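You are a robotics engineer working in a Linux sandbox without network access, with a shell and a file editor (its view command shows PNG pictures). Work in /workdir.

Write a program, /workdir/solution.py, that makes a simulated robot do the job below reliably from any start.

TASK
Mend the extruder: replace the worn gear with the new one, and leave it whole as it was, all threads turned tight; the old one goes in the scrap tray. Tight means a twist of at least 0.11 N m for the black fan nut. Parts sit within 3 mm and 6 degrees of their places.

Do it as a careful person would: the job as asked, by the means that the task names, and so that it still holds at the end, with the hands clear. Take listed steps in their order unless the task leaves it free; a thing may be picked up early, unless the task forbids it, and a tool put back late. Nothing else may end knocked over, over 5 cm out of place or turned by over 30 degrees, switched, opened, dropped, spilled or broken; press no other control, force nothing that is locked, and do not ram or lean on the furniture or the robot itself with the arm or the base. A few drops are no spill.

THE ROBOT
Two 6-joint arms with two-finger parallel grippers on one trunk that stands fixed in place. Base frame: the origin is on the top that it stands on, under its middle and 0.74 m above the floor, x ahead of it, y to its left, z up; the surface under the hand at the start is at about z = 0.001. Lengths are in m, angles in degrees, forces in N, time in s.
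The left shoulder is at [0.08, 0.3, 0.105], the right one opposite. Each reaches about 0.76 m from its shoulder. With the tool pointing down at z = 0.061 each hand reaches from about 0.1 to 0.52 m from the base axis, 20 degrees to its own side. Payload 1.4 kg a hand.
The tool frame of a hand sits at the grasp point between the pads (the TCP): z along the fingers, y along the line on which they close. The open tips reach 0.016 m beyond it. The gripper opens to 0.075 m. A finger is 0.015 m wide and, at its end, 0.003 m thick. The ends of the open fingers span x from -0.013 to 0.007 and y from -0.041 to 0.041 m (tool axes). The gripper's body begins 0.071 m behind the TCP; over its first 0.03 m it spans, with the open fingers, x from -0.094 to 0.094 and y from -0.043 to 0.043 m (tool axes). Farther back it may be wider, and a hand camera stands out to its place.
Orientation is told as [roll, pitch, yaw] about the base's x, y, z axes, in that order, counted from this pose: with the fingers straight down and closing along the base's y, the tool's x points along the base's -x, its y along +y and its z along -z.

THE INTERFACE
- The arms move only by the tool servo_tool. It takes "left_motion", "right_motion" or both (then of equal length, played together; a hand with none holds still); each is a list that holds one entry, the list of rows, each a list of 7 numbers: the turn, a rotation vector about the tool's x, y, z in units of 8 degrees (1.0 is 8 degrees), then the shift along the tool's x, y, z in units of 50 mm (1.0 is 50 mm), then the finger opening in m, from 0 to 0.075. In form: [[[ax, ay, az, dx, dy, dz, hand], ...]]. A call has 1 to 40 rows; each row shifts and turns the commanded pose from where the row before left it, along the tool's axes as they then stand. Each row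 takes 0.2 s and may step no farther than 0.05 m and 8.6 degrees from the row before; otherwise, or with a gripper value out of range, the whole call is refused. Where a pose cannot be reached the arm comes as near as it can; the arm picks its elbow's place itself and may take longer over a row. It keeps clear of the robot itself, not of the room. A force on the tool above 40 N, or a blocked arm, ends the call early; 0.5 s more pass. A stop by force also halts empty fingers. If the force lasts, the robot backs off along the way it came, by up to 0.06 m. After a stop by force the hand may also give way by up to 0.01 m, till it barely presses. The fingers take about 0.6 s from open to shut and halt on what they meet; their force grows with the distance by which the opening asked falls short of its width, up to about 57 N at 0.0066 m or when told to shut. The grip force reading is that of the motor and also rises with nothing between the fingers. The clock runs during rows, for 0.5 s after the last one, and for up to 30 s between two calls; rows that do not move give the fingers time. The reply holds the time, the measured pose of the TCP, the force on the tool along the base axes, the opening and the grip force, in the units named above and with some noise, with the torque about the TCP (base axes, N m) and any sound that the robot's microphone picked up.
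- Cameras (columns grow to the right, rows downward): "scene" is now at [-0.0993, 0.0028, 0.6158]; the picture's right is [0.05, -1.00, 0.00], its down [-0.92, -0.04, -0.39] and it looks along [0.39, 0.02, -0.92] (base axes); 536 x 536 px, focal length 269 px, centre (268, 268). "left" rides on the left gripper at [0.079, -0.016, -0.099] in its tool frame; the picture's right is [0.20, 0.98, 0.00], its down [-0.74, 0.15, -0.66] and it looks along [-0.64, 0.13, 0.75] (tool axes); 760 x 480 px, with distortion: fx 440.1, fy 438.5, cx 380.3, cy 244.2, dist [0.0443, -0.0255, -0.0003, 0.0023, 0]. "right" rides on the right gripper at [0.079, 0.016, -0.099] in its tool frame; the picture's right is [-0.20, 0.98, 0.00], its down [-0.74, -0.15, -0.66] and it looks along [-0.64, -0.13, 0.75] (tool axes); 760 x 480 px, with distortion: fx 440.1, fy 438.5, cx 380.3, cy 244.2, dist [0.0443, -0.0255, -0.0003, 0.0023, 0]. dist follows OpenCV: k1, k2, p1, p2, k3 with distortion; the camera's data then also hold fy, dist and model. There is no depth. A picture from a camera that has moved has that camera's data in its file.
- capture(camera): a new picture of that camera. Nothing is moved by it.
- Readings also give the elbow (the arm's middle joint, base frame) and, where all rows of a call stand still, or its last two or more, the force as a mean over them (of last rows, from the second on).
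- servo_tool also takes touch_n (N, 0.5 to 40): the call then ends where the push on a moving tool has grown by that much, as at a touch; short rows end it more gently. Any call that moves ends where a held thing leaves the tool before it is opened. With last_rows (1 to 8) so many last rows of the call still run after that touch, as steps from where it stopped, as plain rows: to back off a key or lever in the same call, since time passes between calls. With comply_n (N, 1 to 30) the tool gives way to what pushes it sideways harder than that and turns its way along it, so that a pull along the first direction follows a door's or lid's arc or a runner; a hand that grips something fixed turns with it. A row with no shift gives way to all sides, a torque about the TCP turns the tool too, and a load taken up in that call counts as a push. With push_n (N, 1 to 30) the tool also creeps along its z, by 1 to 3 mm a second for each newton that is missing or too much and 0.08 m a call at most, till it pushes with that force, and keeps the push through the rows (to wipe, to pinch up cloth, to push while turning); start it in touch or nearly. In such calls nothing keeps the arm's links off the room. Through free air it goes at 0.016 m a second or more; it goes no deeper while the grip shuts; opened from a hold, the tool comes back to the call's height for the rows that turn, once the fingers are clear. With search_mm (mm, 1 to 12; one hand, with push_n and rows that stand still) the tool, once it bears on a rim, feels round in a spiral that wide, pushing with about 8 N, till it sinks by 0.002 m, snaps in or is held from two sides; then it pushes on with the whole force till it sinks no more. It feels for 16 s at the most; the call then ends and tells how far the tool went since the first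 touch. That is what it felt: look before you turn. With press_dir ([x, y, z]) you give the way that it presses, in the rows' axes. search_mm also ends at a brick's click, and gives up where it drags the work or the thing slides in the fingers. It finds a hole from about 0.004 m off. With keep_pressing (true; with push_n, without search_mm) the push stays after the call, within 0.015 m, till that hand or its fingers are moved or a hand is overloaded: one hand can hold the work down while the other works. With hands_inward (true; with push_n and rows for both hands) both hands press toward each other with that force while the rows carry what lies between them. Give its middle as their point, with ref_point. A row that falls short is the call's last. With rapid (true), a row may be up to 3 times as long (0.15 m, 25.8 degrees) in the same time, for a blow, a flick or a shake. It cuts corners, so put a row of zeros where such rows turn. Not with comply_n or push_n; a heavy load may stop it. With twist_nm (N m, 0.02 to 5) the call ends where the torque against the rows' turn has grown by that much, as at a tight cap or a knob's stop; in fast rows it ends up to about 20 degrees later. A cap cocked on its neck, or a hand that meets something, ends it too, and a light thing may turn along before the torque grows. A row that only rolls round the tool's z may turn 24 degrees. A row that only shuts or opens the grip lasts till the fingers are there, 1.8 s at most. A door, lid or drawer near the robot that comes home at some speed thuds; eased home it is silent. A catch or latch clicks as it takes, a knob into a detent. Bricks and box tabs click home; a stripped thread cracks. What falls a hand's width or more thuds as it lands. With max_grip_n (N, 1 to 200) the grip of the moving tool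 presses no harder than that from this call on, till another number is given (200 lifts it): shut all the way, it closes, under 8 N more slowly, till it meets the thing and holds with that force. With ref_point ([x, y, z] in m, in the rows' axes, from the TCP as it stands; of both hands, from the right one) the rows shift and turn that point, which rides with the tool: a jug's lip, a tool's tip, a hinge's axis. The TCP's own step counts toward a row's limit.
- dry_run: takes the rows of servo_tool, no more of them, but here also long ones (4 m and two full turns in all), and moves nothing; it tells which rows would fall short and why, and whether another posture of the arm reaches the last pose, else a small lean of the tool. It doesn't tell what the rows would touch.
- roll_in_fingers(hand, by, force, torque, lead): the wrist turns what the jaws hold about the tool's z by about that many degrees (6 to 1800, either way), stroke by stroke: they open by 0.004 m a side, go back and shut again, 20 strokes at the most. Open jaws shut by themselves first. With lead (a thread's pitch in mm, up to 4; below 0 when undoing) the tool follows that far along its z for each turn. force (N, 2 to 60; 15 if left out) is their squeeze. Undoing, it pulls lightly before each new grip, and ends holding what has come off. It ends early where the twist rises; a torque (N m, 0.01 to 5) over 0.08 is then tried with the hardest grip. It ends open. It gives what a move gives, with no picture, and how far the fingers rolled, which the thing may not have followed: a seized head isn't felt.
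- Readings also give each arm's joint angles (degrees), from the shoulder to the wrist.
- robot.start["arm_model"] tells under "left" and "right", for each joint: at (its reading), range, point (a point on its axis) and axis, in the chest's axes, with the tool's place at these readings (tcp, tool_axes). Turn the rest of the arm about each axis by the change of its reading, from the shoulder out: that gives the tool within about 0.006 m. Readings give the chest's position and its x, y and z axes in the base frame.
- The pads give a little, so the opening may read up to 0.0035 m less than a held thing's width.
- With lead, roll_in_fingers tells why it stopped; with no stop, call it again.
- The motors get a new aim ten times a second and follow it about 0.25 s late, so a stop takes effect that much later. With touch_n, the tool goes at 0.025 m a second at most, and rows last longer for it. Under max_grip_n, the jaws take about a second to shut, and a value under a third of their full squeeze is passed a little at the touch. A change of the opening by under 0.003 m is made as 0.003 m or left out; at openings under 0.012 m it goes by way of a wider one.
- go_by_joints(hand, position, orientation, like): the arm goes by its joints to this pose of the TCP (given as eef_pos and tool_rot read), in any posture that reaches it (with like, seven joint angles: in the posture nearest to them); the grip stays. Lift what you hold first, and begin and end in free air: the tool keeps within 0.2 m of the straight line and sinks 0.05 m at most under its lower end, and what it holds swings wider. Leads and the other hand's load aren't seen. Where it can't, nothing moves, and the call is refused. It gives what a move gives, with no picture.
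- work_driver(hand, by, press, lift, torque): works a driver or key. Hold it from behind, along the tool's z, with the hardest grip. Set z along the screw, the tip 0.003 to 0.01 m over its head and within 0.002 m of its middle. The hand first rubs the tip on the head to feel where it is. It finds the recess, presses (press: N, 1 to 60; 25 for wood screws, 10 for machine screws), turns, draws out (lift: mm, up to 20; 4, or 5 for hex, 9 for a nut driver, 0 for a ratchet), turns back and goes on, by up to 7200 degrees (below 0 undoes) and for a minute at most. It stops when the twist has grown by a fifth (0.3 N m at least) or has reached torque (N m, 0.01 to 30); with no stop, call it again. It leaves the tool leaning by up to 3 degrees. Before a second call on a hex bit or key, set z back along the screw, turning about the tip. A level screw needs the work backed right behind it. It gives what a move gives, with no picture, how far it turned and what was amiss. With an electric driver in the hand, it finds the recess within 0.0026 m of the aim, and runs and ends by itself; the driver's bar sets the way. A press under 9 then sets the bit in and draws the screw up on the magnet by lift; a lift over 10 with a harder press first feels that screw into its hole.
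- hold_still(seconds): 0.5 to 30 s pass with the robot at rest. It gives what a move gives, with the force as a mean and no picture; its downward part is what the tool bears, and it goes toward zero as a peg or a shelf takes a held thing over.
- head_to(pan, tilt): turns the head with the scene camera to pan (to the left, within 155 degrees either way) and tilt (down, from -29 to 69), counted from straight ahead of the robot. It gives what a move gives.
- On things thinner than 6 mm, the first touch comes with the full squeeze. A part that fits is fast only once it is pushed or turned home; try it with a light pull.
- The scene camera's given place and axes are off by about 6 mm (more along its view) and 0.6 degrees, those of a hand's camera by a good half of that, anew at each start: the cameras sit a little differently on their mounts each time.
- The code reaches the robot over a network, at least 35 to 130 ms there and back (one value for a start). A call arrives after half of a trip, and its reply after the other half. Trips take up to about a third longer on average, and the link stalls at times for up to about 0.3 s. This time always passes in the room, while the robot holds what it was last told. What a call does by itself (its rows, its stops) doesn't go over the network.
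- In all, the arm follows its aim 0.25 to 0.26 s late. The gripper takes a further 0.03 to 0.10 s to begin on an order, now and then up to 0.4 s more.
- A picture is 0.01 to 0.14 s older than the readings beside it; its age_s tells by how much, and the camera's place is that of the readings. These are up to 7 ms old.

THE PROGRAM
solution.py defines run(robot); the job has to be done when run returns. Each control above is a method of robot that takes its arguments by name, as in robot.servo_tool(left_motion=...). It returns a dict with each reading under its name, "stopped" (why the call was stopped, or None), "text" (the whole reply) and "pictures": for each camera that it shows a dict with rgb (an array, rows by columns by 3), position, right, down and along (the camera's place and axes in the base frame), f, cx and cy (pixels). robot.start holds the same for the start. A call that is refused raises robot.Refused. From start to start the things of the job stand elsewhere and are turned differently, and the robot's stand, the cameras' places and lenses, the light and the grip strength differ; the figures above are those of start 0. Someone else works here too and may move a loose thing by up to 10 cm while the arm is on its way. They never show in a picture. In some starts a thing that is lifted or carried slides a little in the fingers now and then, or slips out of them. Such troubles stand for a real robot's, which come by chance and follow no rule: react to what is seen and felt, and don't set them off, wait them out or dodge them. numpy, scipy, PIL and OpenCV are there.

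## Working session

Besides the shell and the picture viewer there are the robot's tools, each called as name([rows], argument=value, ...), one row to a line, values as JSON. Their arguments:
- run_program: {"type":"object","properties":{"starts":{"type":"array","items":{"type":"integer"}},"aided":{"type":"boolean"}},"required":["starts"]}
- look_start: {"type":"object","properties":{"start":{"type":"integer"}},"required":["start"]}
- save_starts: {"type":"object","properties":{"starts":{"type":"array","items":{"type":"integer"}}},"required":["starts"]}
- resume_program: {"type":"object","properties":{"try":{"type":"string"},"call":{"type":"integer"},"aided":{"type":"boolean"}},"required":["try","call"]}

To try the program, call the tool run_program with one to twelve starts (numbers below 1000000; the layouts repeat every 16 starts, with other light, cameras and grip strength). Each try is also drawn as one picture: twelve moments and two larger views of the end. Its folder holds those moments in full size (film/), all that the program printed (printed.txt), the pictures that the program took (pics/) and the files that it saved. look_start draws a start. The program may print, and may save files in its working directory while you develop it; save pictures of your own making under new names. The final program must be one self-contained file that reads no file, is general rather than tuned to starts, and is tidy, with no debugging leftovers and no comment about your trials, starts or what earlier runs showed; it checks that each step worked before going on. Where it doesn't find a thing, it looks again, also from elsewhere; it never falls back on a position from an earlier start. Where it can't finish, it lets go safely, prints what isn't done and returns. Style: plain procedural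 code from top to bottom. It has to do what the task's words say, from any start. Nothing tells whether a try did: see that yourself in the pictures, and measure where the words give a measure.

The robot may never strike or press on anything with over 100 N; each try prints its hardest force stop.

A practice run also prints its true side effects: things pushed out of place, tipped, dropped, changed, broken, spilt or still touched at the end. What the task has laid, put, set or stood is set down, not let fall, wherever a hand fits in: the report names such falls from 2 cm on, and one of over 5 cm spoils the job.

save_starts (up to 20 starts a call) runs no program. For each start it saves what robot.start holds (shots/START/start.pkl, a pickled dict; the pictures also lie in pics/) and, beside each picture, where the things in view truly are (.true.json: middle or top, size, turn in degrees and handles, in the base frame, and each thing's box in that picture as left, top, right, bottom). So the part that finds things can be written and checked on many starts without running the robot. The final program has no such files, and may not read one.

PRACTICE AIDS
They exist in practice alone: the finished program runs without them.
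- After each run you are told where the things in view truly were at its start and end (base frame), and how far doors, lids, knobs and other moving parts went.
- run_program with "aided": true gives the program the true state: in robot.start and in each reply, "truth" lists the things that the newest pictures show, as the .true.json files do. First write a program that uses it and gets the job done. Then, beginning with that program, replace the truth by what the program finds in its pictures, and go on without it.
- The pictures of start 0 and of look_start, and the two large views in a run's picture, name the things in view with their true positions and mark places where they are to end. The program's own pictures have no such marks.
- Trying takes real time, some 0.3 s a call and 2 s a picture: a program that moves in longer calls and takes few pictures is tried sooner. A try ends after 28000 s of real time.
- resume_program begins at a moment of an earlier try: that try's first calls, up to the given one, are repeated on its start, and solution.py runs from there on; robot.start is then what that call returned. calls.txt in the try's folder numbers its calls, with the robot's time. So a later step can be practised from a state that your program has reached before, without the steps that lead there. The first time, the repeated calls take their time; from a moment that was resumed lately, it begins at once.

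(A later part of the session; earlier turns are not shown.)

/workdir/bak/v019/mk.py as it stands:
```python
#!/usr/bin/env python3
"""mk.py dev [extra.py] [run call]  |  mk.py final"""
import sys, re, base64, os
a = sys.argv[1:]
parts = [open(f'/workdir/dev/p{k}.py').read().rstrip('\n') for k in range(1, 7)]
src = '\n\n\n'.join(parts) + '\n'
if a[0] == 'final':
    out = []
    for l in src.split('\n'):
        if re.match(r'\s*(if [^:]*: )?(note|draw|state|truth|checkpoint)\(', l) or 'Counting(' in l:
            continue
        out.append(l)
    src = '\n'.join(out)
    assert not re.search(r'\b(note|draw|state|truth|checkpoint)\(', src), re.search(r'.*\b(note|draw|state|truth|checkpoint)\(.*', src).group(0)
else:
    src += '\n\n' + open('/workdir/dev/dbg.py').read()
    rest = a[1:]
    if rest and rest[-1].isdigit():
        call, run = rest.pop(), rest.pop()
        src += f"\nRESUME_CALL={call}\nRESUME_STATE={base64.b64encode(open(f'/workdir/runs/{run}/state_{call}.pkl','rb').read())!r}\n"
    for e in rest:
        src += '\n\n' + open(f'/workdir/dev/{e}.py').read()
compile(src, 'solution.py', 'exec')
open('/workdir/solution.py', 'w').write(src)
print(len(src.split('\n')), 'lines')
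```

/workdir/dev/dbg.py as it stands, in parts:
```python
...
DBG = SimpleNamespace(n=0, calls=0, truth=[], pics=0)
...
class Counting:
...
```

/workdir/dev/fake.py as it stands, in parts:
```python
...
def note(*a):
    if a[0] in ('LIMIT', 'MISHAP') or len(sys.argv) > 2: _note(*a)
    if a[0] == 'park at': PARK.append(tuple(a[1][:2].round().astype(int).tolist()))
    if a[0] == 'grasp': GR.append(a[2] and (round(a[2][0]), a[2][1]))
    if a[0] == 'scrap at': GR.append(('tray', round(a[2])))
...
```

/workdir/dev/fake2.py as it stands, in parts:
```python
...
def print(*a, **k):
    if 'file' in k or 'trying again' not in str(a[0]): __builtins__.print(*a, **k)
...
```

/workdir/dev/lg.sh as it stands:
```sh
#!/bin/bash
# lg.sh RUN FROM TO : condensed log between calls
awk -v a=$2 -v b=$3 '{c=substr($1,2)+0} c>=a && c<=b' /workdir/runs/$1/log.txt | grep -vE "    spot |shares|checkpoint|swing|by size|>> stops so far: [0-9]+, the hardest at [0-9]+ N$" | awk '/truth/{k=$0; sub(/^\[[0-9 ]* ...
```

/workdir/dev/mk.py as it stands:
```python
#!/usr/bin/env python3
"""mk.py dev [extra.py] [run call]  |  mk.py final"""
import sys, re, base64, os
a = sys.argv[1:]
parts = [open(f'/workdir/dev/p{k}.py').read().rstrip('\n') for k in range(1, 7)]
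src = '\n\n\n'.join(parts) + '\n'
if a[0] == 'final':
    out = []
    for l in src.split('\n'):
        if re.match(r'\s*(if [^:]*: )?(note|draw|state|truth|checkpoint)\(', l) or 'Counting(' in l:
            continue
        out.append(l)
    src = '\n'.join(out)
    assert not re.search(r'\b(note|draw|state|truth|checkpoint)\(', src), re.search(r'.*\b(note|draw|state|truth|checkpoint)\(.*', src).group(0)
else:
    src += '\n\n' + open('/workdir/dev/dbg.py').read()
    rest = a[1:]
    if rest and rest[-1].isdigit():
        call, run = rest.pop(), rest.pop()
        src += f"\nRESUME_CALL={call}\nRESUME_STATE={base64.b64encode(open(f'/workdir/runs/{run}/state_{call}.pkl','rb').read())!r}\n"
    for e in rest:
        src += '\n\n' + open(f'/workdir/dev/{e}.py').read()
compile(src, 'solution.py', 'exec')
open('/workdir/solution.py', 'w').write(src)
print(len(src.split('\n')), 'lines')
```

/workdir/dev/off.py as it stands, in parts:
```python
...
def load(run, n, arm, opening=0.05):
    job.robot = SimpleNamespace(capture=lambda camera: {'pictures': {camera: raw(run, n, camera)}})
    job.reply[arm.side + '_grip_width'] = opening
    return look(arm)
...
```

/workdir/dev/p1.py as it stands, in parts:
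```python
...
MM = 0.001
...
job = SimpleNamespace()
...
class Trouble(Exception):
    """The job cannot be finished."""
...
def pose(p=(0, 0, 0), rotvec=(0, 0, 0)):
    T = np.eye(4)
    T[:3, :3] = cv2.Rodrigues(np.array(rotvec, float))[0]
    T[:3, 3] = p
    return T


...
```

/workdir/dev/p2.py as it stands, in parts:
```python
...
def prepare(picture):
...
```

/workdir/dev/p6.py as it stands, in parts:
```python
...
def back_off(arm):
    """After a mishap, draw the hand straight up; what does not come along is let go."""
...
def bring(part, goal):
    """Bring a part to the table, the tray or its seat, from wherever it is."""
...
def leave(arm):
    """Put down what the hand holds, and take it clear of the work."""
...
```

```bash
cd /workdir; ls runs/020_start141 | grep -v fit_ | head -40; cat dev/e7.py | head -30; grep -l RESUME dev/*.py; sed -n 305,370p dev/p6.py
```

```text
calls.txt
diff_0290.jpg
diff_0387.jpg
diff_0419.jpg
diff_0434.jpg
diff_0451.jpg
diff_0468.jpg
diff_0483.jpg
diff_0500.jpg
diff_0517.jpg
diff_0534.jpg
diff_0549.jpg
diff_0625.jpg
diff_0704.jpg
diff_0874.jpg
diff_0900.jpg
diff_0931.jpg
diff_0942.jpg
diff_0967.jpg
diff_1320.jpg
film
film.png
log.txt
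pics
printed.txt
snaps.pkl
solution.py
state_1005.pkl
state_1067.pkl
state_1089.pkl
state_1111.pkl
state_1134.pkl
state_1163.pkl
state_1295.pkl
state_143.pkl
state_1458.pkl
state_25.pkl
state_264.pkl
state_293.pkl
state_315.pkl
def nut_pose(c, z, yaw, lean):
    return hand_pose(c + UP * z, yaw, lean) @ pose((0, 0, 0.004))

def stroke(arm, c, z0, z1, y0, y1, lean, step=8, **o):
    n = int(np.ceil(abs(y1 - y0) / step))
    return play(arm, [read_of(arm, nut_pose(c, z0 + (z1 - z0) * s, y0 + (y1 - y0) * s, lean)) for s in np.linspace(0, 1, n + 1)], **o)

def run(robot):
    job.robot = Counting(robot); job.reply = robot.start
    g = [t for t in robot.start['truth'] if t['name'] == 'fan guard'][0]['centre']
    job.extruder = pose((g[0], g[1] - 0.0005, 0))
    arm = job.arm = make_arm('left')
    E = job.extruder[:3, 3]
    travel(arm, hand_pose((0.37, 0.27, 0.16), -10, 15))
    travel(arm, hand_pose(E + (0, 0, 0.16), -30, 25))
    note('mount', find_mount(arm), (arm.mount - arm.told_mount)[:3, 3] / MM, turn_of(arm.mount @ inv(arm.told_mount)) / DEG)
    for k, (d, yaw, lean) in enumerate([((-0.01, 0, 0.15), -45, 15), ((0, 0, 0.145), 15, 12), ((0, 0, 0.145), -110, 12), ((-0.03, 0.02, 0.14), -40, 5), ((0.01, -0.01, 0.14), -50, 16)]):
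        travel(arm, hand_pose(E + d, yaw, lean))
        sight_whole(arm, k == 0)
    note(arm.errors[:9] / DEG, arm.errors[9:15] / MM, arm.errors[15] / DEG)
    c = E + np.r_[STUDS[0], 0]; lean = 12; lo, hi = -110, 10
    note('slack', [round(slack(arm, nut_pose(c, .125, y, lean)), 1) for y in range(-150, 60, 20)])
    grip(arm, 0.026)
    T = nut_pose(c, 0.138, lo, lean); travel(arm, T); sight_whole(arm); settle(arm, T)
    z = 0.121
    T = nut_pose(c, z, lo, lean); slide(arm, T); settle(arm, T); state(arm)
    for k in range(24):
        grip(arm, 0.0, 20); z0 = tip_of(where(arm))[2]
        stroke(arm, c, z, z + 0.003, lo, hi, lean); state(arm, f'undo {k}')
        if tip_of(where(arm))[2] - z0 > 0.002: break
dev/build.py
dev/mk.py
    if below and not stopped and clings(arm, below[-1]):
        lower(arm, shifted(start, -UP * MM))
        release(arm, "threaded")
        raise Mishap(f"the {below[-1].name} clings to the {part.name}")
    if stopped or draw_out(arm, part, foot_of(arm)):
        raise Mishap(f"the {part.name} does not come off")
    check_hold(arm, look(arm))


# ---------------------------------------------------------------- the nuts

def stroke(arm, part, start, end, lift=0.0, **options):
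    """Turn the hand round a nut from one yaw to another; returns why it was stopped."""
    shares = np.linspace(0, 1, int(abs(end - start) / (20 if options.get("rapid") else 8)) + 2)
    poses = [grasp_pose(part, shifted(part.pose, UP * lift * s), start + s * (end - start), part.grasp[1]) for s in shares]
    path = [read_of(arm, T) for T in poses]
    if options.get("rapid"):
        path.insert(0, read_pose(arm))
    return play(arm, path + path[-1:] * 3, **options)


def swing_back(arm, part, to, turns):
    """Let go of a nut that has made so many turns, and go back for a new grip."""
    grip(arm, part.opening)
    part.pose[2, 3] = max(part.pose[2, 3] + turns * PITCH, part.seat[2, 3])
    stroke(arm, part, to + wrapped(facing(where(arm)) - yaw_of(part.pose) - to), to, rapid=True)
    settle(arm, grasp_pose(part, part.pose, to, part.grasp[1]), 1.2 * MM, 2)


def unscrew(arm, part):
    """Undo a nut stroke by stroke under a light pull, until it follows the pull."""
    end, lean = part.grasp
    reach_in(arm, part, (end - STROKE, lean))
    part.tight = False
    for _ in range(45):
        take_hold(arm, part)
        hold, level = inv(where(arm)) @ part.pose, tip_of(where(arm))[2]
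        stroke(arm, part, end - STROKE, end, 3 * MM)
        state(arm, f'undo {_} rise %.1f' % ((tip_of(where(arm))[2] - level) / MM))
        if tip_of(where(arm))[2] - level > 2 * MM and not slide(arm, shifted(where(arm), UP * 4 * MM), touch_n=4):
            if tip_of(where(arm))[2] - level > 5 * MM:
                part.pose = where(arm) @ hold
                return
        swing_back(arm, part, end - STROKE, STROKE / 360)
    raise Mishap("a nut does not come off")


def tighten(arm, part, friction):
    """Turn a nut on in small steps with the hardest grip; returns the twist that it has reached."""
    take_hold(arm, part, 200)
    twists = [0.0]
    for yaw in part.grasp[0] - np.arange(0, STROKE, 7.5):
        stroke(arm, part, yaw, yaw - 7.5)
        twists.append(reading(arm, "moment")[2] - friction)
        if np.mean(twists[-2:]) >= TIGHT:
            break
    note('twists', np.array(twists), 'friction', friction)
    return np.mean(twists[-2:])


def screw_on(arm, part):
    """Run a nut down its stud, and tighten it."""
    start, free_twists = part.grasp[0], []
    reach_in(arm, part, part.grasp)
    for _ in range(45):
        take_hold(arm, part)
```

```bash
cd /workdir; cat dev/p5.py
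```

```text
# ---------------------------------------------------------------- the lie of the land

def spread_arms(arms):
    """Swing both hands up and outward, where they hide nothing and are in nobody's way."""
    for arm in arms:
        here = where(arm)
        out = turned(shifted(here, UP * 0.05), UP * np.sign(arm.points[0, 1]) * 50 * DEG, arm.points[0])
        if play(arm, leg(arm, here, eased(arm, out), False)):
            raise Trouble("an arm was stopped while it swung aside")
        arm.aside = where(arm)


def find_extruder(view):
    """The pose of the wooden board that carries a yellow fan guard."""
    for P in flat_matches(view, board_edges(), np.array([0.3, 0, 0]), np.arange(-45, 46, 5), 0.36, 2 * MM, 8, 0.036):
        guard = from_above(view, apply(P, UP * 0.113), 0.016, 2 * MM)[0].mean((0, 1))
        move, share = fit(view, moved(P, board_edges()), P, (4, 4, 0, 0, 0, 4), 0, (3, 2, 2))
        note('board', P[:3, 3], yaw_of(move @ P), share, guard)
        if share > 0.35 and guard[1] > 1.2 * guard[2] and guard[1] > 0.7 * guard[0]:
            return move @ P
    return None


def find_tray(view, centre, reach, step):
    """The pose of the tray: a patch of its size that is much redder than what lies around it."""
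    picture, valid, places = from_above(view, centre * (1, 1, 0) + UP * TRAY[2] / 2, reach, step)
    red = valid * np.clip(4 * np.log((picture[..., 0] + 5) / (picture[..., 1] + 5)) - 1.8, -1, 1)
    span = np.arange(-int(0.09 / step), int(0.09 / step) + 1) * step
    grid = np.stack(np.meshgrid(span, span, [0.0], indexing="ij"), -1)[:, :, 0]
    best, most = None, 0.35
    for yaw in range(0, 180, 4):
        outside = (np.abs(apply(upright((0, 0, 0), -yaw), grid)[..., :2]) - TRAY[:2]).max(2)
        inside = np.clip(0.5 - outside / 0.016, 0, 1)
        score = cv2.filter2D(red, -1, inside / inside.sum())
        if score.max() > most:
            best, most = upright(places.reshape(-1, 3)[score.argmax()] * (1, 1, 0), yaw), score.max()
    if best is not None: note('tray', best[:3, 3] / MM, yaw_of(best), most)
    return best


def bare_places(view):
    """Places on the table around the extruder, each with its distance from the nearest edge of anything."""
    picture, valid, places = from_above(view, job.extruder[:3, 3], 0.33, 2.5 * MM)
    shade = np.log(picture + 20)
    edges = np.hypot(np.gradient(shade, axis=0), np.gradient(shade, axis=1)).max(2) > 0.035
    bare = cv2.distanceTransform((valid & ~edges).astype(np.uint8), cv2.DIST_L2, 5) * 2.5 * MM
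    return np.dstack([places + UP * FLOOR, bare])[8:-8:4, 8:-8:4].reshape(-1, 4)


def survey():
    """Find the extruder, the tray and the bare parts of the table with the head's camera."""
    for pan, tilt in ((0, 55), (-15, 48), (15, 60), (0, 42)):
        job.reply = job.robot.head_to(pan=pan, tilt=tilt)
        view = capture("scene")
        job.extruder = find_extruder(view)
        if job.extruder is not None:
            job.parts = make_parts()
            job.tray = find_tray(view, job.extruder[:3, 3], 0.36, 2 * MM)
            if job.tray is not None:
                job.bare, job.first_sight, job.changed, job.unseen = bare_places(view), view.smooth, [], []
                return
    raise Trouble("the extruder or the scrap tray is nowhere to be seen")


# ---------------------------------------------------------------- the arm's errors

def finger_edges(opening):
    edges = []
    for sign in (1, -1):
        front, back, end = ((np.array(points) + (0, opening / 2, 0)) * (1, sign, 1) for points in
                            (FINGER_FRONT, FINGER_BACK, np.array([[5.3, 0.5, 16], [5.3, 2, 16]]) * MM))
        edges += [line(front[k], front[k + 1], n) for k, n in enumerate((14, 20))]
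        edges += [line(back[k], back[k + 1], n) for k, n in enumerate((3, 8, 20))] + [line(*end, 3)]
    return np.vstack(edges)


def find_mount(arm):
    """Measure where the camera sits on the hand, from the outline of the open fingers against the leaflet."""
    most = 0
    for turn, lean in ((0.4, 25), (1, 30), (0.7, 38), (0, 32)):
        arrives(arm, overlook(arm, 0.165, -turn * bearing_of(arm, job.extruder[:3, 3]), lean))
        job.reply = job.robot.hold_still(seconds=0.5)
        view = capture(arm.side)
        arm.told_mount = inv(read_pose(arm)) @ view.pose
        for depth in (0, -5 * MM, 5 * MM):
            view.pose = arm.told_mount @ pose(UP * depth)
            move, share = fit(view, finger_edges(width(arm)), view.pose, (4, 4, 4, 0.3, 0.3, 0.3), 36,
                              (12, 9, 6, 4, 3, 2, 2))
            if share > most:
                most, arm.mount = share, inv(move) @ view.pose
        note('mount', most, (arm.mount - arm.told_mount)[:3, 3] / MM, turn_of(arm.mount @ inv(arm.told_mount)) / DEG)
        if most > 0.75:
            return
    if most < 0.55:
        raise Mishap("the hand's camera does not show the fingers")


def rises(part, step):
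    """The heights above its seat at which a part may have come to rest."""
    return np.arange(0, np.clip(part.pose[2, 3] + 0.002, part.seat[2, 3], part.mouth) - part.seat[2, 3] + MM, step)


def align(view, pivot):
    """Correct a picture's pose roughly, by the upper part of the extruder."""
    edges = extruder_edges(view, stacked())
    edges = moved(inv(pivot), edges[np.abs(edges[:, 2] - pivot[2, 3]) < 0.02])
    poses = [pivot @ upright((0, 0, 0), yaw) for yaw in range(-12, 13, 3)]
    P = matches(view, poses, lambda P: moved(P, edges), pivot[:3, 3], 0.07, 0.7 * MM)[0]
    view.pose = pivot @ inv(P) @ view.pose
    view.pose = inv(fit(view, moved(pivot, edges), pivot, (5, 5, 6, 3, 3, 3), 6)[0]) @ view.pose


def sight(arm, loose=None, rough=False):
    """Measure the hand's true pose against the extruder, on which a loose part may or may not be.

    Returns the picture, or None if it does not fit.
    """
    view = look(arm)
    free = view.free.copy()
    if arm.held:
        mask_out(view, corners_of(arm.held, view.tool @ arm.hold), 6)
    pivot = job.extruder @ pose(UP * max([0.07] + [P[2, 3] for _, P in stacked()]))
    if rough:
        align(view, pivot)
    spread = (1.5, 1.5, 1.5, *[1 if rough else 0.4] * 3)
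    models = [extruder_edges(view, stacked(loose, rise)) for rise in [None, *(rises(loose, 2 * MM) if loose else [])]]
    fits = [fit(view, edges, pivot, spread, sweep, reaches) for edges in models
            for sweep, reaches in ((0, (9, 6, 4, 3, 2, 2)), (9, (6, 4, 3, 2, 2)))]
    merits = [share - 0.004 * np.sum(((move @ pivot - pivot)[:3, 3] / MM) ** 2) for move, share in fits]
    move, share = fits[np.argmax(merits)]
    draw(view, moved(move, models[np.argmax(merits) // 2]), 'sight'); note('   shares', np.array([f[1] for f in fits]))
    view.pose, view.free = inv(move) @ view.pose, free
    note('sight', share, (tip_of(view.pose @ inv(arm.mount)) - tip_of(view.tool)) / MM)
    view.tool = view.pose @ inv(arm.mount)
    if share < 0.5:
        return None
    learn(arm, view.read, view.tool)
    return view


def calibrate(arm):
    """Learn the arm's errors from pictures of the extruder, taken from several sides."""
    find_mount(arm)
    stations = [(0.15, 0, 15, (-0.01, 0)), (0.145, 60, 10, (0, 0)), (0.145, -60, 10, (0, 0)),
                (0.142, 0, 0, (-0.03, 0)), (0.142, 0, 20, (0.01, 0)), (0.15, 30, 15, (0, 0)), (0.15, -30, 15, (0, 0))]
    for height, *station in stations:
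        if arrives(arm, overlook(arm, height if arm.sightings else 0.155, *station)):
            sight(arm, rough=len(arm.sightings) < 3)
        if len(arm.sightings) >= 5:
            note('errors', arm.errors[:9] / DEG, arm.errors[9:15] / MM, arm.errors[15] / DEG)
            return
    if len(arm.sightings) < 3:
        raise Mishap("the hand's camera does not show the extruder")


def switch_to(arm):
    """Go on with this arm; the other one steps aside."""
    if arm is not job.arm:
        note('SWITCH', arm.side)
        back_off(job.arm)
        travel(job.arm, job.arm.aside)
        job.arm = arm
    if len(arm.sightings) < 3:
        calibrate(arm)


# ---------------------------------------------------------------- finding parts

def on_level(part, P, view, level):
    """Where a part that is seen at P truly is if it lies on that level, or near it unless that is sure."""
    expected = apply(P, part.middle) + UP * (level - level_of(part, P))
    return along_sight(view, P, part.middle, expected, (1e6, 0.3 if part.sure else 3, 6 if part.round else 2.5))


def plates_about(part):
    """The other plates that lie flat on the table, each as its pose and its half sides and top."""
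    return [(other.pose, (other.half, other.half, level_of(other, other.pose) + other.height)) for other in job.parts
            if other is not part and other.place == "table" and not other.round and abs(other.pose[2, 2]) > 0.99]


def on_its_bed(part, P, view, level):
    """Where a part that is seen at P truly is; a lost one may lie on the board or on a plate, above that level."""
    if part.place == "lost" and level < 0.04:
        for bed, size in [(job.extruder, BOARD), *plates_about(part)]:
            raised = on_level(part, P, view, size[2])
            if over(bed, size, footing(part, raised)):
                return raised
    return on_level(part, P, view, level)


def fallen_guesses(part, view, centre, reach):
    """Poses of every kind for a part, at those places where something of its size stands out."""
    points = [centre]
    if reach > 0.05:
        blob = arc(part.middle, 9.5 * MM, 24) if part.round else box(0.02, 0.02, part.height, 10)
        yaws, step = [0] if part.round else range(0, 90, 10), part.half / 12 + 0.7 * MM
        points = [P[:3, 3] for P in flat_matches(view, blob, centre, yaws, reach, step, 5, 1.2 * part.half)]
    for point in points:
        for poses in [*rests(part, point), *(() if part.round else rests(part, point + UP * 0.009))]:
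            yield from matches(view, poses, lambda P: part_edges(part, P, view), apply(poses[0], part.middle),
                               part.half + 0.025, part.half / 40 + 0.45 * MM, 2 if part.round else 1)


def fit_part(part, P, view):
    """A part's pose fitted to a picture, and the share of its edges that are found."""
    edges = part_edges(part, P, view)
    shown, tilt = in_view(view, edges, stacked(part)), 5 if abs(lean_of(P)) > 1 else 3 if part.round else 1
    move, share = fit(view, shown, pose(apply(P, part.middle)), (3, 3, 4, tilt, tilt, 4), 0, (6, 4, 3, 2, 2))
    P = move @ P
    if abs(lean_of(P)) < (10 if part.round else 5):
        P = flattened(P, apply(move, edges[:, :3].mean(0)))
    return P, share * min(1.3 * len(shown) / len(edges), 1) - 0.04 * (abs(lean_of(P)) > 1)


def count_near(points, place):
    return np.sum(np.linalg.norm(np.reshape(points, (-1, 3))[:, :2] - place[:2], axis=1) < 0.012)


def doubt(part, place):
    """How much speaks against a lost part being at a place; only the new gear can be where nothing has changed."""
    letdowns = 0.04 * count_near(job.letdowns, place)
    if place[2] < 0.04 and count_near(job.changed, place):
        return letdowns - 0.08
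    if part.name == "new gear":
        return letdowns
    return letdowns + (0.05 if place[2] > 0.04 or count_near(job.unseen, place) else 1)


def spot(part, view, centre, reach, wary=False):
    """The pose of a part that lies on about the level of centre, within reach of it, or None; and how well it fits."""
    others = [other for other in job.parts if other is not part
              and (other.place in ("table", "tray") or other.kind == part.kind == "nut" and other.place != "lost")]
    yaws = [0] if part.round else np.arange(0, part.period, 7.5)
    guesses = flat_matches(view, part.face, centre, yaws, reach, 0.8 * MM, 12 if reach > 0.05 else 4)
    guesses += [stood(part, part.pose, centre), *fallen_guesses(part, view, centre, reach)]
    on_top = centre[2] > 0.04
    best, most = None, 0.68 if on_top and part.place == "lost" else 0.6
    for guess in guesses:
        seen, share = fit_part(part, guess, view)
        P = on_its_bed(part, seen, view, centre[2])
        P, place = alike(part, P, part.pose, not part.round and not shown_end(part, P, view)), footing(part, P)
        unmoved = np.linalg.norm((place - centre)[:2]) < 0.008 and P[:3, 2] @ part.pose[:3, 2] > 0.95
        expected = unmoved and part.place != "lost"
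        apart = [(np.linalg.norm((place - footing(other, other.pose))[:2]), other) for other in others]
        share += expected * (0.2 if part.sure else 0.08) - 0.15 * any(gap < 1.2 * other.half for gap, other in apart)
        taken = any(gap < 0.012 and other.round == part.round and (part.round or looks_like(other, other.pose, view))
                    for gap, other in apart)
        share -= doubt(part, place) if wary else 0
        x, y, _ = apply(inv(job.extruder), place)
        in_motor = part.place == "lost" and not on_top and over(job.extruder, MOTOR, place)
        possible = np.hypot(x, y) < (0.04 if on_top else 0.36) and x < LEAFLET and not in_motor
        if share > 0.55: note('   spot', part.name, (place - job.extruder[:3, 3]) / MM, yaw_of(P), 'tilt', tilt_of(P), share, taken, possible, looks_like(part, P, view))
        if share > most and possible and (expected or not taken and looks_like(part, P, view)):
            best, most = P, share
    if best is not None: draw(view, part_edges(part, best, view), 'far' if reach > 0.05 else 'spot'); note('  SPOT', part.name, (footing(part, best) - job.extruder[:3, 3]) / MM, 'tilt', tilt_of(best), most)
    return best, most


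def take_note(part, P, view):
    """Note a part's pose, and whether it lies on the table, in the tray or astray on top of something."""
    place = footing(part, P)
    red, green, _ = ring_colour(view, pose(place), 1.4 * part.half + 0.006)
    in_tray = over(job.tray, TRAY, place) and red > 1.4 * green
    astray = place[2] > 0.04 or any(over(bed, size, place) and place[2] > 0.6 * size[2] for bed, size in plates_about(part))
    part.place, part.pose = "astray" if astray else "tray" if in_tray else "table", P
    part.seen = True


def spot_threaded(part, view):
    """The pose of a part that is on its studs or on the shaft, at whatever height, or None."""
    seat = job.extruder @ part.seat
    if not part.round:
        spin = yaw_of(inv(seat) @ part.pose)
        seat = seat @ upright((0, 0, 0), spin - wrapped(spin, part.period))
    best, most = None, 0.6
    for rise in rises(part, 1.5 * MM):
        P = shifted(seat, UP * rise)
        edges = in_view(view, part_edges(part, P, view), stacked(part))
        move, share = fit(view, edges, P, (0.3, 0.3, 1, 2, 2, 0 if part.round else 1), 0, (3, 2, 2))
        if share > most:
            best, most = along_sight(view, move @ P, UP * part.height, apply(P, UP * part.height), (0.5, 1e6, 1.5)), share
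    if best is not None: draw(view, part_edges(part, best, view), 'thr'); note('   threaded', part.name, rel(best), tilt_of(best), most)
    return best


def check_extruder(arm, part):
    """Look for a part on the extruder, from the present pose and then from others; says whether it is there."""
    for turn in (None, 0, 45, -45):
        if turn is not None:
            travel(arm, overlook(arm, 0.14, turn, 8))
        view = sight(arm, part)
        P = view and spot_threaded(part, view)
        truth(part)
        if P is not None:
            home = P[2, 3] - part.seat[2, 3] < 2.2 * MM and tilt_of(P) < 4.5
            part.place, part.pose = "seat" if home else "threaded", P
            return True
    part.place = "lost"
    return False


def viewpoint(arm, point, turn=0):
    """A high pose from which the camera sees a point of the table clear of the fingers, or None."""
    aim = (-0.022, 0, 0.168) if arm.held else (-0.07, 0, 0.15)

    def options():
        for lean in (0, 12, 24, 34):
            for yaw in bearing_of(arm, point) + turn + np.array([0, 30, -30, 60, -60, 90, -90]):
                T = hand_pose(point, yaw, lean)
                yield shifted(T, point - apply(T, aim))

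    def merit(T):
        fits = gaps(cloud(arm, T, hand_points(arm, OPEN))).min() / 0.02
        seen, eye = apply(inv(job.extruder), [point, (T @ arm.mount)[:3, 3]])
        blocked = hidden(seen[None], eye, extruder_solids(stacked()), -0.01)[0]
        return 0 if blocked or fits <= 0 or dead_end(arm, T) else min(fits, slack(arm, T) / 4)

    return first_good(options(), merit)


def search_places(near):
    """Points of the table to look at, the nearest first."""
    grid = apply(job.extruder, [(x, y, FLOOR) for x in (-0.19, -0.08, 0.03, 0.13) for y in np.arange(-0.325, 0.33, 0.13)])
    return [near * (1, 1, 0) + UP * FLOOR] + sorted(grid, key=lambda point: np.linalg.norm(point - near))


def changes(arm, part):
    """Compare the head's picture with the first one; returns the points of the table where a lost part may be."""
    travel(arm, arm.aside)
    view, centre = capture("scene"), job.extruder[:3, 3]
    view.smooth = np.abs(view.smooth - job.first_sight)
    tower = np.vstack([box(0.022, 0.022, z, 2, inset=-0.01)[:, :3] for z in (0.04, STUD_TOP)])
    mask_out(view, apply(job.extruder, tower), 1)
    picture, in_sight, places = from_above(view, centre + UP * 0.005, 0.36, 2 * MM)
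    for other in job.parts:
        if other.place in ("table", "tray"):
            mask_out(view, corners_of(other, other.pose), 2)
    uncovered, last = unmasked(view, pixels(view, places)), part.pose[:3, 3]
    changed = uncovered & (picture.max(2) > 14)
    _, _, sizes, middles = cv2.connectedComponentsWithStats(changed.astype(np.uint8))
    patches = [places[int(row), int(column)] for column, row in middles[1:][sizes[1:, cv2.CC_STAT_AREA] > 8]]
    behind = centre + (centre - view.pose[:3, 3]) * 0.16
    points = [*sorted(patches, key=lambda point: np.linalg.norm(point - last))[:6], last, behind]
    note('HINTS', *[((p - centre)[:2] / MM).round() for p in points], len(patches)); cv2.imwrite(f'diff_{DBG.calls:04d}.jpg', np.clip(picture * 4, 0, 255).astype(np.uint8) // (2 - unmasked(view, pixels(view, places)))[..., None].astype(np.uint8))
    fell_here = part.fell & (np.linalg.norm((places - last)[..., :2], axis=2) < 0.06)
    job.changed, job.unseen = places[changed], places[~in_sight | fell_here & ~uncovered]
    return [point * (1, 1, 0) + UP * FLOOR for point in points]


def scan(arm, part, turn, points, reach, wary=True):
    """Look for a part round some points of the table and on top of the extruder; says whether it was found."""
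    switch_to(arm)
    grip(arm, OPEN)
    top = max([0.055] + [P[2, 3] + other.height for other, P in stacked() if not other.round])
    heights = [apply(job.extruder, UP * level) for level in np.arange(top, max(part.mouth, top) + 0.002, 0.018)]
    looks = [(viewpoint(arm, point, turn), [point], reach) for point in points]
    looks.insert(1 if part.fell else 5, (overlook(arm, 0.15, turn, 8), heights, 0.06))
    best, most = None, 0
    for T, centres, extent in looks:
        if most < 0.8 and T is not None and arrives(arm, T):
            view = look(arm)
            truth(part)
            for centre in centres:
                P, share = spot(part, view, centre, extent, wary)
                if P is not None and share > most:
                    best, most = (P, view), share
    if best:
        take_note(part, *best)
    return best is not None


def search(part):
    """Find a part that is not where it was thought to be: on the table, in the tray or on the extruder."""
    first, second = sorted(job.arms, key=lambda arm: arm is not job.arm)
    part.sure = False
    switch_to(first)
    grip(first, OPEN)
    if np.linalg.norm((part.pose - job.extruder)[:2, 3]) < 0.04 and check_extruder(first, part):
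        return
    likely = changes(first, part) if part.seen else [], 0.045
    everywhere = search_places(part.pose[:3, 3]), 0.13
    for arm, turn, (points, reach) in ((first, 0, likely), (first, 50, likely), (first, 0, everywhere),
                                       (second, 0, likely), (second, 0, everywhere)):
        if points and scan(arm, part, turn, points, reach):
            return
    if not scan(first, part, -50, *everywhere, wary=False):
        raise Trouble(f"the {part.name} is nowhere to be seen")


def check_hold(arm, view):
    """Measure how the held part sits in the fingers, where it can only have slid or swung."""
    part, most = arm.held, 0
    hinge, start = view.tool @ pose((0, 0, TIP - part.bite / 2)), view.tool @ arm.hold
    for sink, swing in ((0, 0), (3, 0), (-3, 0), (6, 0), (0, 12), (0, -12), (3, 12), (3, -12), (0, 25), (0, -25)):
        P = hinge @ pose(UP * sink * MM, (0, swing * DEG, 0)) @ inv(hinge) @ start
        spread = (1.5, 0.5, 2, 0.1, 4, 0.1 if part.round else 1)
        move, share = fit(view, part_edges(part, P, view), hinge, spread, 0, (5, 3, 2, 2))
        share -= 0.008 * abs(swing)
        if share > most:
            most, seen = share, move @ P
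        if most > 0.72:
            break
    arm.hold_seen = most > 0.45
    if not arm.hold_seen:
        note('HOLD NOT SEEN', most)
        return
    swing = turn_of(inv(hinge) @ seen @ inv(start) @ hinge)[1]
    note('   swing', swing / DEG)
    if abs(swing) < (4 if part.round else 2) * DEG:
        seen = turned(seen, -swing * hinge[:3, 1], apply(seen, UP * part.height))
        seen = fit(view, part_edges(part, seen, view), hinge, (1.5, 0.5, 2, 0, 0, 0), 0, (2, 2))[0] @ seen
    top, expected = UP * part.height, apply(start, UP * part.height)
    kept = along_sight(view, seen, top, expected, (0.7, 0.4, 3))
    slid = np.linalg.norm(apply(kept, top) - expected) > 1.3 * MM
    note('   by size', (apply(seen, top) - expected) / MM, 'slid' if slid else '')
    seen = along_sight(view, seen, top, expected, (0.7, 3, 2)) if slid else kept
    note('hold', part.name, most, (seen - start)[:3, 3] / MM, turn_of(seen @ inv(start)) / DEG, 'at', rel(seen), 'tilt', tilt_of(seen)); truth(part)
    draw(view, part_edges(part, seen, view), 'hold')
    arm.hold = inv(view.tool) @ seen
```

```bash
cd /workdir; cat > dev/eR.py <<'EOF'
# resume from a checkpoint and bring one or more parts
def run(robot):
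    d = pickle.loads(base64.b64decode(RESUME_STATE))
    vars(job).update(d)
    job.robot, job.reply = Counting(robot), robot.start
    DBG.calls = RESUME_AT
    for p in job.parts: p.cleared = False
    by = {p.name: p for p in job.parts}
    try:
        prepare(by)
        for name, goal in TODO: bring(by[name], goal)
        print('all brought')
    except Exception as problem:
        note('EXC', __import__('traceback').format_exc()); print('stopped', problem)
    leave(job.arm)
_search = search
T_END = None
def search(part):
    global T_END
    T_END = T_END or job.reply['time_s'] + 700
    if job.reply['time_s'] > T_END: raise Trouble('dev time limit')
    _search(part)
EOF
grep -n "DONE\|SLIP" runs/020_start141/log.txt | head -40; dev/lg.sh 020_start141 380 440 170 | head -80
```

```text
70:[25 55] DONE new gear table
121:[143 293] DONE near nut table
172:[264 540] DONE far nut table
188:[280 565] SLIP fan guard [ -27.55 -177.29   58.14]
197:[293 595] DONE fan guard table
231:[315 625] DONE fan table
266:[338 657] DONE heat sink table
293:[359 690] DONE cover table
311:[378 716] SLIP bearing [-35.76  47.03 134.36]
328:[390 738] DONE bearing table
361:[414 773] DONE worn gear tray
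1612:[958 2187] SLIP new gear [ 29.82 -55.21 129.45]
1686:[1005 2267] DONE new gear seat
1777:[1067 2362] DONE bearing seat
1821:[1089 2396] DONE cover seat
1869:[1111 2431] DONE heat sink seat
1918:[1134 2464] DONE fan seat
1974:[1163 2508] DONE fan guard seat
2009:[1183 2538] SLIP far nut [ 15.89 -15.38 127.88]
2049:[1295 2772] DONE far nut seat
2077:[1311 2797] SLIP near nut [ 33.21 -58.28 131.4 ]
2182:[1458 3099] DONE near nut seat
[382 720] MISHAP the bearing slipped out of the fingers
[387 731] HINTS [-34. 48.] [-120. -34.] [130. -8.] [ -62. -188.] [-158. 324.] [-236. 344.] [-36. 48.] [64. 12.] 6
[390 738] truth shaft bearing [-37. 47.5 11. ] -80.0 0
[390 738] SPOT bearing [-37.39 46.53 9.87] tilt 0.0 1.007
[390 738] DONE bearing table
[393 742] sight 0.849 [-0.57 -0.48 0.77]
[393 742] threaded worn gear [ 0.02 -0.18 55.74] 1.111 0.804
[393 742] truth worn gear [-0. 0.5 55. ] -85.0 0
[395 744] sight 0.803 [ 0.67 -0.19 -0.15]
[399 750] lower 1.5 tip [ 0.02 0.37 66.48] yaw -54.4 F [-0.6 0. -0.2] Mz 0.01 g 0.024 0.1 
[399 750] round worn gear tip [ 0.02 0.37 66.48] yaw -54.4 F [-0.6 0. -0.2] Mz 0.01 g 0.024 0.1 
[404 756] hold worn gear 0.917 [ 0.24 -0.47 2.08] [-0.01 0.01 -0. ] at [ -0.59 -0.39 132.52] tilt 7.638
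[404 756] truth worn gear [ -1. 0.5 131. ] -77.0 8
[406 759] tray [411.09 24.63 0. ] 80.0 0.864
[406 759] scrap at [ 98.01 -50. 6.01] 0.055
[408 766] hold worn gear 0.979 [ 0.06 0.05 -0.02] [-0. -0. 0.] at [ 97.53 -50.49 30.09] tilt 0.4
[408 766] truth worn gear [ 98. -49.5 29. ] 15.0 1
[410 769] lower 13.3 tip [ 97.16 -49.66 16.73] yaw 37.0 F [-1. -1.1 0.2] Mz 0.03 g 0.015 27.4 touch
[411 770] lower 13.8 tip [ 97.15 -49.18 17.25] yaw 37.1 F [-2.1 2. 0.4] Mz -0.01 g 0.015 27.0 touch
[414 773] SPOT worn gear [ 97.25 -48.26 7.78] tilt 0.0 1.161
[414 773] truth worn gear [ 98. -47.5 6. ] 15.0 0
[414 773] DONE worn gear tray
[414 773] MISHAP the fingers cannot get at the new gear
[419 788] HINTS [ -62. -188.] [130. -8.] [-154. 326.] [-232. 342.] [ -39. -157.] [64. 12.] 4
[422 798] truth new gear [ -44. -151.5 2. ] 114.0 0
[422 798] SPOT new gear [ -40.32 -154.41 1.2 ] tilt 0.0 0.631
[426 808] SPOT new gear [ -40.36 -155.5 0.68] tilt 0.0 0.682
[430 815] MISHAP the fingers cannot get at the new gear
[434 829] HINTS [ -60. -186.] [ 80. -38.] [130. -8.] [-150. 330.] [-230. 340.] [ -40. -155.] [64. 12.] 5
[437 839] SPOT new gear [ -40.47 -155.18 0.87] tilt 0.0 0.683
```

```bash
cd /workdir; grep -n "DONE\|SLIP" runs/020_start142/log.txt | head -40; dev/lg.sh 020_start142 660 720 170 | head -60; sed -n 410,420p runs/020_start141/calls.txt | cut -c1-150
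```

```text
78:[33 66] DONE new gear table
112:[135 275] SLIP near nut [  6.02  45.12 146.05]
129:[147 295] DONE near nut table
178:[259 514] DONE far nut table
210:[283 544] DONE fan guard table
245:[307 574] DONE fan table
281:[330 606] DONE heat sink table
312:[353 642] DONE cover table
362:[401 702] DONE bearing table
395:[425 733] DONE worn gear tray
423:[437 754] SLIP new gear [ 19.53 -55.1  129.55]
606:[559 967] DONE new gear seat
634:[573 987] SLIP bearing [-20.36  56.13 133.12]
749:[642 1083] DONE bearing seat
796:[667 1121] DONE cover seat
830:[681 1145] SLIP heat sink [101.72  84.33  56.28]
[661 1112] at mouth tip [ -0.36 -0.06 128.69] yaw 0.6 F [0.1 1.2 0.8] Mz 0.02 g 0.041 26.5 
[662 1113] lower -0.9 tip [ 0.04 -0.07 117.41] yaw 0.7 F [0.9 0.1 0.1] Mz 0.01 g 0.041 26.4 
[663 1116] lower 4.1 tip [-0.03 0.55 79.38] yaw 0.7 F [-0.5 -0.4 -0.5] Mz -0.02 g 0.041 26.2 stopped in row 11 (left hand): touch
[664 1118] lower 4.0 tip [-0.32 0.03 79.26] yaw 0.6 F [ 0. -0.4 0.1] Mz 0.01 g 0.041 26.2 touch
[664 1118] let go at 78.973
[667 1121] sight 0.736 [-0.91 -0.75 -0.24]
[667 1121] threaded cover [-0.04 0.17 78.25] 0.464 0.931
[667 1121] truth extruder cover [-0. 0.5 78. ] -90.0 0
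[667 1121] DONE cover seat
[668 1123] PICK left heat sink table tilt 0.0 hand -0.07 0.0
[670 1128] SPOT heat sink [ 58.61 178.36 1.06] tilt 0.0 1.108
[670 1128] truth heat sink [ 60. 176.5 2.5] -100.0 0
[672 1134] lower 9.7 tip [ 57.69 178.91 1.62] yaw -9.7 F [-0.7 0.5 0.2] Mz -0.05 g 0.059 0.1 touch
[673 1135] lower 10.2 tip [ 57.53 178.75 2.11] yaw -9.7 F [-0.7 -0.1 1.1] Mz 0.0 g 0.059 0.1 touch
[673 1135] level 2.195 believed 1.056
[674 1135] SPOT heat sink [ 57.47 176.55 2.18] tilt 0.0 1.051
[677 1140] round heat sink tip [ 57.54 176.2 6.33] yaw -9.7 F [ 1.5 -0.1 0.7] Mz -0.03 g 0.059 0.0 
[680 1143] hold heat sink 0.892 [ 0.37 -0.11 0.07] [ 0.02 -0. -0.19] at [ 57.88 175.62 13.61] tilt 0.191
[680 1143] truth heat sink [ 60. 175.5 13.5] -100.0 0
[681 1145] SLIP heat sink [101.72 84.33 56.28]
[685 1151] MISHAP the heat sink slipped out of the fingers
[690 1160] HINTS [80. 56.] [138. 84.] [62. 96.] [ 86. 134.] [150. 42.] [-6. 92.] [102. 85.] [61. 11.] 10
[693 1167] truth heat sink [103. 85.5 12.5] -113.0 0
[699 1208] SPOT heat sink [72.77 83.46 8.14] tilt 90.0 0.614
[710 1233] PICK left heat sink table tilt 90.0 hand 1.568 -0.0
[712 1236] MISHAP the heat sink is not where it was
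[717 1247] HINTS [62. 96.] [80. 56.] [ 86. 134.] [138. 86.] [-6. 94.] [150. 42.] [75. 88.] [61. 11.] 10
410 768.8 s servo_tool
411 770.0 s servo_tool
412 771.3 s servo_tool
413 773.2 s servo_tool
414 773.3 s capture
415 777.6 s servo_tool
416 779.4 s servo_tool
417 780.4 s servo_tool
418 788.1 s servo_tool
419 788.2 s capture
420 789.1 s servo_tool
```

```bash
cd /workdir; cat > dev/eR141.py <<'EOF'
RESUME_AT = 414
TODO = [('new gear', 'seat')]
def prepare(by): pass
EOF
python3 dev/mk.py dev eR eR141 020_start141 414
```

```text
2171 lines
```

resume_program(try="020_start141", call=414, aided=true)

```text
start 141: the program ran to its end; ended at 791 s after 7 calls; force stops 0; side effects: none; picture: runs/021_start141/film.png
truly, at the start (base frame, m): new gear middle [0.261, -0.084, 0.009], turned 114.0 degrees; extruder cover middle [0.305, 0.067, 0.082], turned -90.0 degrees; heat sink middle [0.305, 0.068, 0.091], turned -90.0 degrees; cooling fan middle [0.305, 0.068, 0.102], turned -90.0 degrees; fan guard middle [0.305, 0.068, 0.11], turned -90.0 degrees; black fan nut middle [0.321, 0.051, 0.119], turned -90.0 degrees; black fan nut middle [0.289, 0.084, 0.119], turned -90.0 degrees; scrap tray top [0.396, 0.02, 0.006], turned 81.0 degrees; stepper driver middle [0.37, -0.292, 0.014], turned -90.0 degrees; stepper driver middle [0.43, -0.292, 0.014], turned -90.0 degrees; stepper driver middle [0.37, -0.237, 0.014], turned -90.0 degrees; stepper driver middle [0.43, -0.237, 0.014], turned -90.0 degrees; plug-in relay middle [0.305, -0.293, 0.017], turned -90.0 degrees; plug-in relay middle [0.305, -0.238, 0.017], turned -90.0 degrees; processor module middle [0.22, -0.377, 0.009], turned -90.0 degrees; leaflet middle [0.619, -0.452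, 0.133], turned -90.0 degrees
truly, at the end (base frame, m): new gear middle [0.261, -0.084, 0.009], turned 114.0 degrees; extruder cover middle [0.233, -0.03, 0.006], turned -151.0 degrees; heat sink middle [0.277, 0.198, 0.008], turned -114.0 degrees; cooling fan middle [0.386, 0.167, 0.007], turned -112.0 degrees; fan guard middle [0.271, -0.105, 0.013], turned -152.0 degrees; black fan nut middle [0.203, 0.042, 0.008], turned 65.0 degrees; black fan nut middle [0.337, 0.199, 0.008], turned 93.0 degrees; worn gear middle [0.403, 0.02, 0.013], turned 15.0 degrees; scrap tray top [0.396, 0.02, 0.006], turned 81.0 degrees; folded teal t-shirt middle [0.215, 0.609, 0.031], turned -89.0 degrees; yellow fuse middle [0.28, -0.628, 0.017], turned -90.0 degrees; red fuse middle [0.235, -0.628, 0.017], turned -90.0 degrees; terminal block middle [0.335, -0.627, 0.018], turned -90.0 degrees; folded teal t-shirt middle [0.218, 0.613, 0.01], turned -91.0 degrees; display module middle [0.22, -0.467, 0.01], turned -90.0 degrees; terminal block middle [0.387, -0.627, 0.018], turned -90.0 degrees
the fingers cannot get at the new gear; trying again
stopped 'NoneType' object has no attribute 'smooth'
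```

```bash
cd /workdir; cat runs/021_start141/log.txt | tail -20; grep -n "def prepare" dev/p?.py
```

```text
[414 773] MISHAP the fingers cannot get at the new gear
[419 788] EXC Traceback (most recent call last):
  File "solution.py", line 2154, in run
    for name, goal in TODO: bring(by[name], goal)
                            ~~~~~^^^^^^^^^^^^^^^^
  File "solution.py", line 2017, in bring
    search(part)
    ~~~~~~^^^^^^
  File "solution.py", line 2165, in search
    _search(part)
    ~~~~~~~^^^^^^
  File "solution.py", line 1386, in search
    likely = changes(first, part) if part.seen else [], 0.045
             ~~~~~~~^^^^^^^^^^^^^
  File "solution.py", line 1337, in changes
    view.smooth = np.abs(view.smooth - job.first_sight)
                         ^^^^^^^^^^^
AttributeError: 'NoneType' object has no attribute 'smooth'

dev/p2.py:3:def prepare(picture):
```

```bash
cd /workdir; sed -i 's/prepare(by)/set_up(by)/' dev/eR.py dev/eR141.py; python3 dev/mk.py dev eR eR141 020_start141 414
```

```text
2171 lines
```

resume_program(try="020_start141", call=414, aided=true)

```text
start 141: the program ran to its end; ended at 935 s after 84 calls; force stops 0; side effects: none; picture: runs/022_start141/film.png
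truly, at the start (base frame, m): new gear middle [0.261, -0.084, 0.009], turned 114.0 degrees; extruder cover middle [0.305, 0.067, 0.082], turned -90.0 degrees; heat sink middle [0.305, 0.068, 0.091], turned -90.0 degrees; cooling fan middle [0.305, 0.068, 0.102], turned -90.0 degrees; fan guard middle [0.305, 0.068, 0.11], turned -90.0 degrees; black fan nut middle [0.321, 0.051, 0.119], turned -90.0 degrees; black fan nut middle [0.289, 0.084, 0.119], turned -90.0 degrees; scrap tray top [0.396, 0.02, 0.006], turned 81.0 degrees; stepper driver middle [0.37, -0.292, 0.014], turned -90.0 degrees; stepper driver middle [0.43, -0.292, 0.014], turned -90.0 degrees; stepper driver middle [0.37, -0.237, 0.014], turned -90.0 degrees; stepper driver middle [0.43, -0.237, 0.014], turned -90.0 degrees; plug-in relay middle [0.305, -0.293, 0.017], turned -90.0 degrees; plug-in relay middle [0.305, -0.238, 0.017], turned -90.0 degrees; processor module middle [0.22, -0.377, 0.009], turned -90.0 degrees; leaflet middle [0.619, -0.452, 0.133], turned -90.0 degrees
truly, at the end (base frame, m): new gear middle [0.305, 0.067, 0.062], turned 69.0 degrees; extruder cover middle [0.233, -0.03, 0.006], turned -151.0 degrees; heat sink middle [0.277, 0.198, 0.008], turned -114.0 degrees; cooling fan middle [0.386, 0.167, 0.007], turned -112.0 degrees; fan guard middle [0.349, 0.257, 0.005], turned -98.0 degrees; black fan nut middle [0.203, 0.042, 0.008], turned 65.0 degrees; black fan nut middle [0.337, 0.199, 0.008], turned 93.0 degrees; worn gear middle [0.403, 0.02, 0.013], turned 15.0 degrees; scrap tray top [0.396, 0.02, 0.006], turned 81.0 degrees; folded teal t-shirt middle [0.215, 0.609, 0.031], turned -89.0 degrees; yellow fuse middle [0.28, -0.628, 0.017], turned -90.0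 degrees; red fuse middle [0.235, -0.628, 0.017], turned -90.0 degrees; terminal block middle [0.335, -0.627, 0.018], turned -90.0 degrees; folded teal t-shirt middle [0.218, 0.613, 0.01], turned -91.0 degrees; display module middle [0.22, -0.467, 0.01], turned -90.0 degrees; terminal block middle [0.387, -0.627, 0.018], turned -90.0 degrees
the fingers cannot get at the new gear; trying again
the fingers cannot get at the new gear; trying again
all brought
```

```bash
cd /workdir; cat > dev/eR142.py <<'EOF'
RESUME_AT = 685
TODO = [('heat sink', 'seat'), ('fan', 'seat')]
def set_up(by):
    p = by['heat sink']
    p.pose = p.pose.copy(); p.pose[:3, 3] = job.extruder[:3, 3] + np.array([101.7, 84.3, 56]) * MM
    p.place, p.fell = 'lost', True
    back_off(job.arm)
EOF
grep -n "slipped out" -B12 -A6 dev/p4.py dev/p1.py | head -60; sed -n 678,692p runs/020_start142/calls.txt
```

```text
dev/p4.py-112-    rows = [np.r_[turn_of(step) / (8 * DEG), step[:3, 3] / 0.05, arm.opening].tolist()
dev/p4.py-113-            for step in inv(path[:-1]) @ path[1:]]
dev/p4.py-114-    for first in range(0, len(rows), 40):
dev/p4.py-115-        try:
dev/p4.py-116-            job.reply = job.robot.servo_tool(**{f"{arm.side}_motion": [rows[first:first + 40]]}, **options)
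dev/p4.py-117-        except job.robot.Refused as refusal:
dev/p4.py-118-            raise Mishap(str(refusal)) from None
dev/p4.py-119-        if job.reply["stopped"]:
dev/p4.py-120-            break
dev/p4.py-121-    if arm.held and width(arm) < arm.span - 0.005:
dev/p4.py-122-        part, arm.held = arm.held, None
dev/p4.py-123-        part.place, part.pose, part.fell = "lost", where(arm) @ arm.hold, True
dev/p4.py:124:        raise Mishap(f"the {part.name} slipped out of the fingers")
dev/p4.py-125-    return job.reply["stopped"]
dev/p4.py-126-
dev/p4.py-127-
dev/p4.py-128-def steps(A, B, pace):
dev/p4.py-129-    return max(np.linalg.norm(B[:3, 3] - A[:3, 3]) / pace, np.linalg.norm(turn_of(inv(A) @ B)) / (7.5 * DEG))
dev/p4.py-130-
678 1141.6 s servo_tool
679 1142.8 s servo_tool
680 1142.8 s capture
681 1145.3 s servo_tool
682 1146.3 s servo_tool
683 1147.3 s hold_still
684 1150.1 s servo_tool
685 1150.8 s servo_tool
686 1151.8 s servo_tool
687 1153.6 s servo_tool
688 1154.7 s servo_tool
689 1160.5 s servo_tool
690 1160.6 s capture
691 1161.4 s servo_tool
692 1167.4 s servo_tool
```

```bash
cd /workdir; python3 - <<'EOF'
import pickle
d=pickle.load(open('runs/020_start142/state_667.pkl','rb'))
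print([p.name for p in d['parts']])
EOF
python3 dev/mk.py dev eR eR142 020_start142 667
```

```text
['new gear', 'worn gear', 'bearing', 'cover', 'heat sink', 'fan', 'fan guard', 'far nut', 'near nut']
2175 lines
```

resume_program(try="020_start142", call=685, aided=true)

```text
start 142: the program ran to its end; ended at 1315 s after 77 calls; force stops 0; side effects: none; picture: runs/023_start142/film.png
truly, at the start (base frame, m): new gear middle [0.451, 0.111, 0.009], turned 78.0 degrees; extruder cover middle [0.305, 0.067, 0.082], turned -90.0 degrees; heat sink middle [0.305, 0.068, 0.091], turned -90.0 degrees; cooling fan middle [0.305, 0.068, 0.102], turned -90.0 degrees; fan guard middle [0.305, 0.068, 0.11], turned -90.0 degrees; black fan nut middle [0.321, 0.051, 0.119], turned -90.0 degrees; black fan nut middle [0.289, 0.084, 0.119], turned -90.0 degrees; scrap tray top [0.291, -0.081, 0.006], turned 135.0 degrees; stepper driver middle [0.37, -0.292, 0.014], turned -90.0 degrees; stepper driver middle [0.43, -0.292, 0.014], turned -90.0 degrees; stepper driver middle [0.37, -0.237, 0.014], turned -90.0 degrees; stepper driver middle [0.43, -0.237, 0.014], turned -90.0 degrees; plug-in relay middle [0.305, -0.293, 0.017], turned -90.0 degrees; plug-in relay middle [0.305, -0.238, 0.017], turned -90.0 degrees; processor module middle [0.22, -0.377, 0.009], turned -90.0 degrees; leaflet middle [0.619, -0.452, 0.133], turned -90.0 degrees
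truly, at the end (base frame, m): extruder cover middle [0.305, 0.068, 0.082], turned -90.0 degrees; heat sink middle [0.305, 0.067, 0.092], turned -90.0 degrees; cooling fan middle [0.305, 0.067, 0.102], turned -90.0 degrees; fan guard middle [0.296, 0.196, 0.005], turned -115.0 degrees; black fan nut middle [0.392, 0.201, 0.008], turned -14.0 degrees; black fan nut middle [0.312, 0.113, 0.017], turned 12.0 degrees; worn gear middle [0.293, -0.087, 0.013], turned -45.0 degrees; scrap tray top [0.291, -0.081, 0.006], turned 135.0 degrees; folded teal t-shirt middle [0.215, 0.609, 0.031], turned -89.0 degrees; yellow fuse middle [0.28, -0.628, 0.017], turned -90.0 degrees; red fuse middle [0.235, -0.628, 0.017], turned -90.0 degrees; terminal block middle [0.335, -0.627, 0.018], turned -90.0 degrees; folded teal t-shirt middle [0.218, 0.613, 0.01], turned -91.0 degrees; display module middle [0.22, -0.467, 0.01], turned -90.0 degrees; terminal block middle [0.387, -0.627, 0.018], turned -90.0 degrees; terminal block middle [0.439, -0.627, 0.018], turned -90.0 degrees
all brought
```

```bash
cd /workdir; python3 dev/mk.py dev e14 e15 e17
```

```text
2185 lines
```

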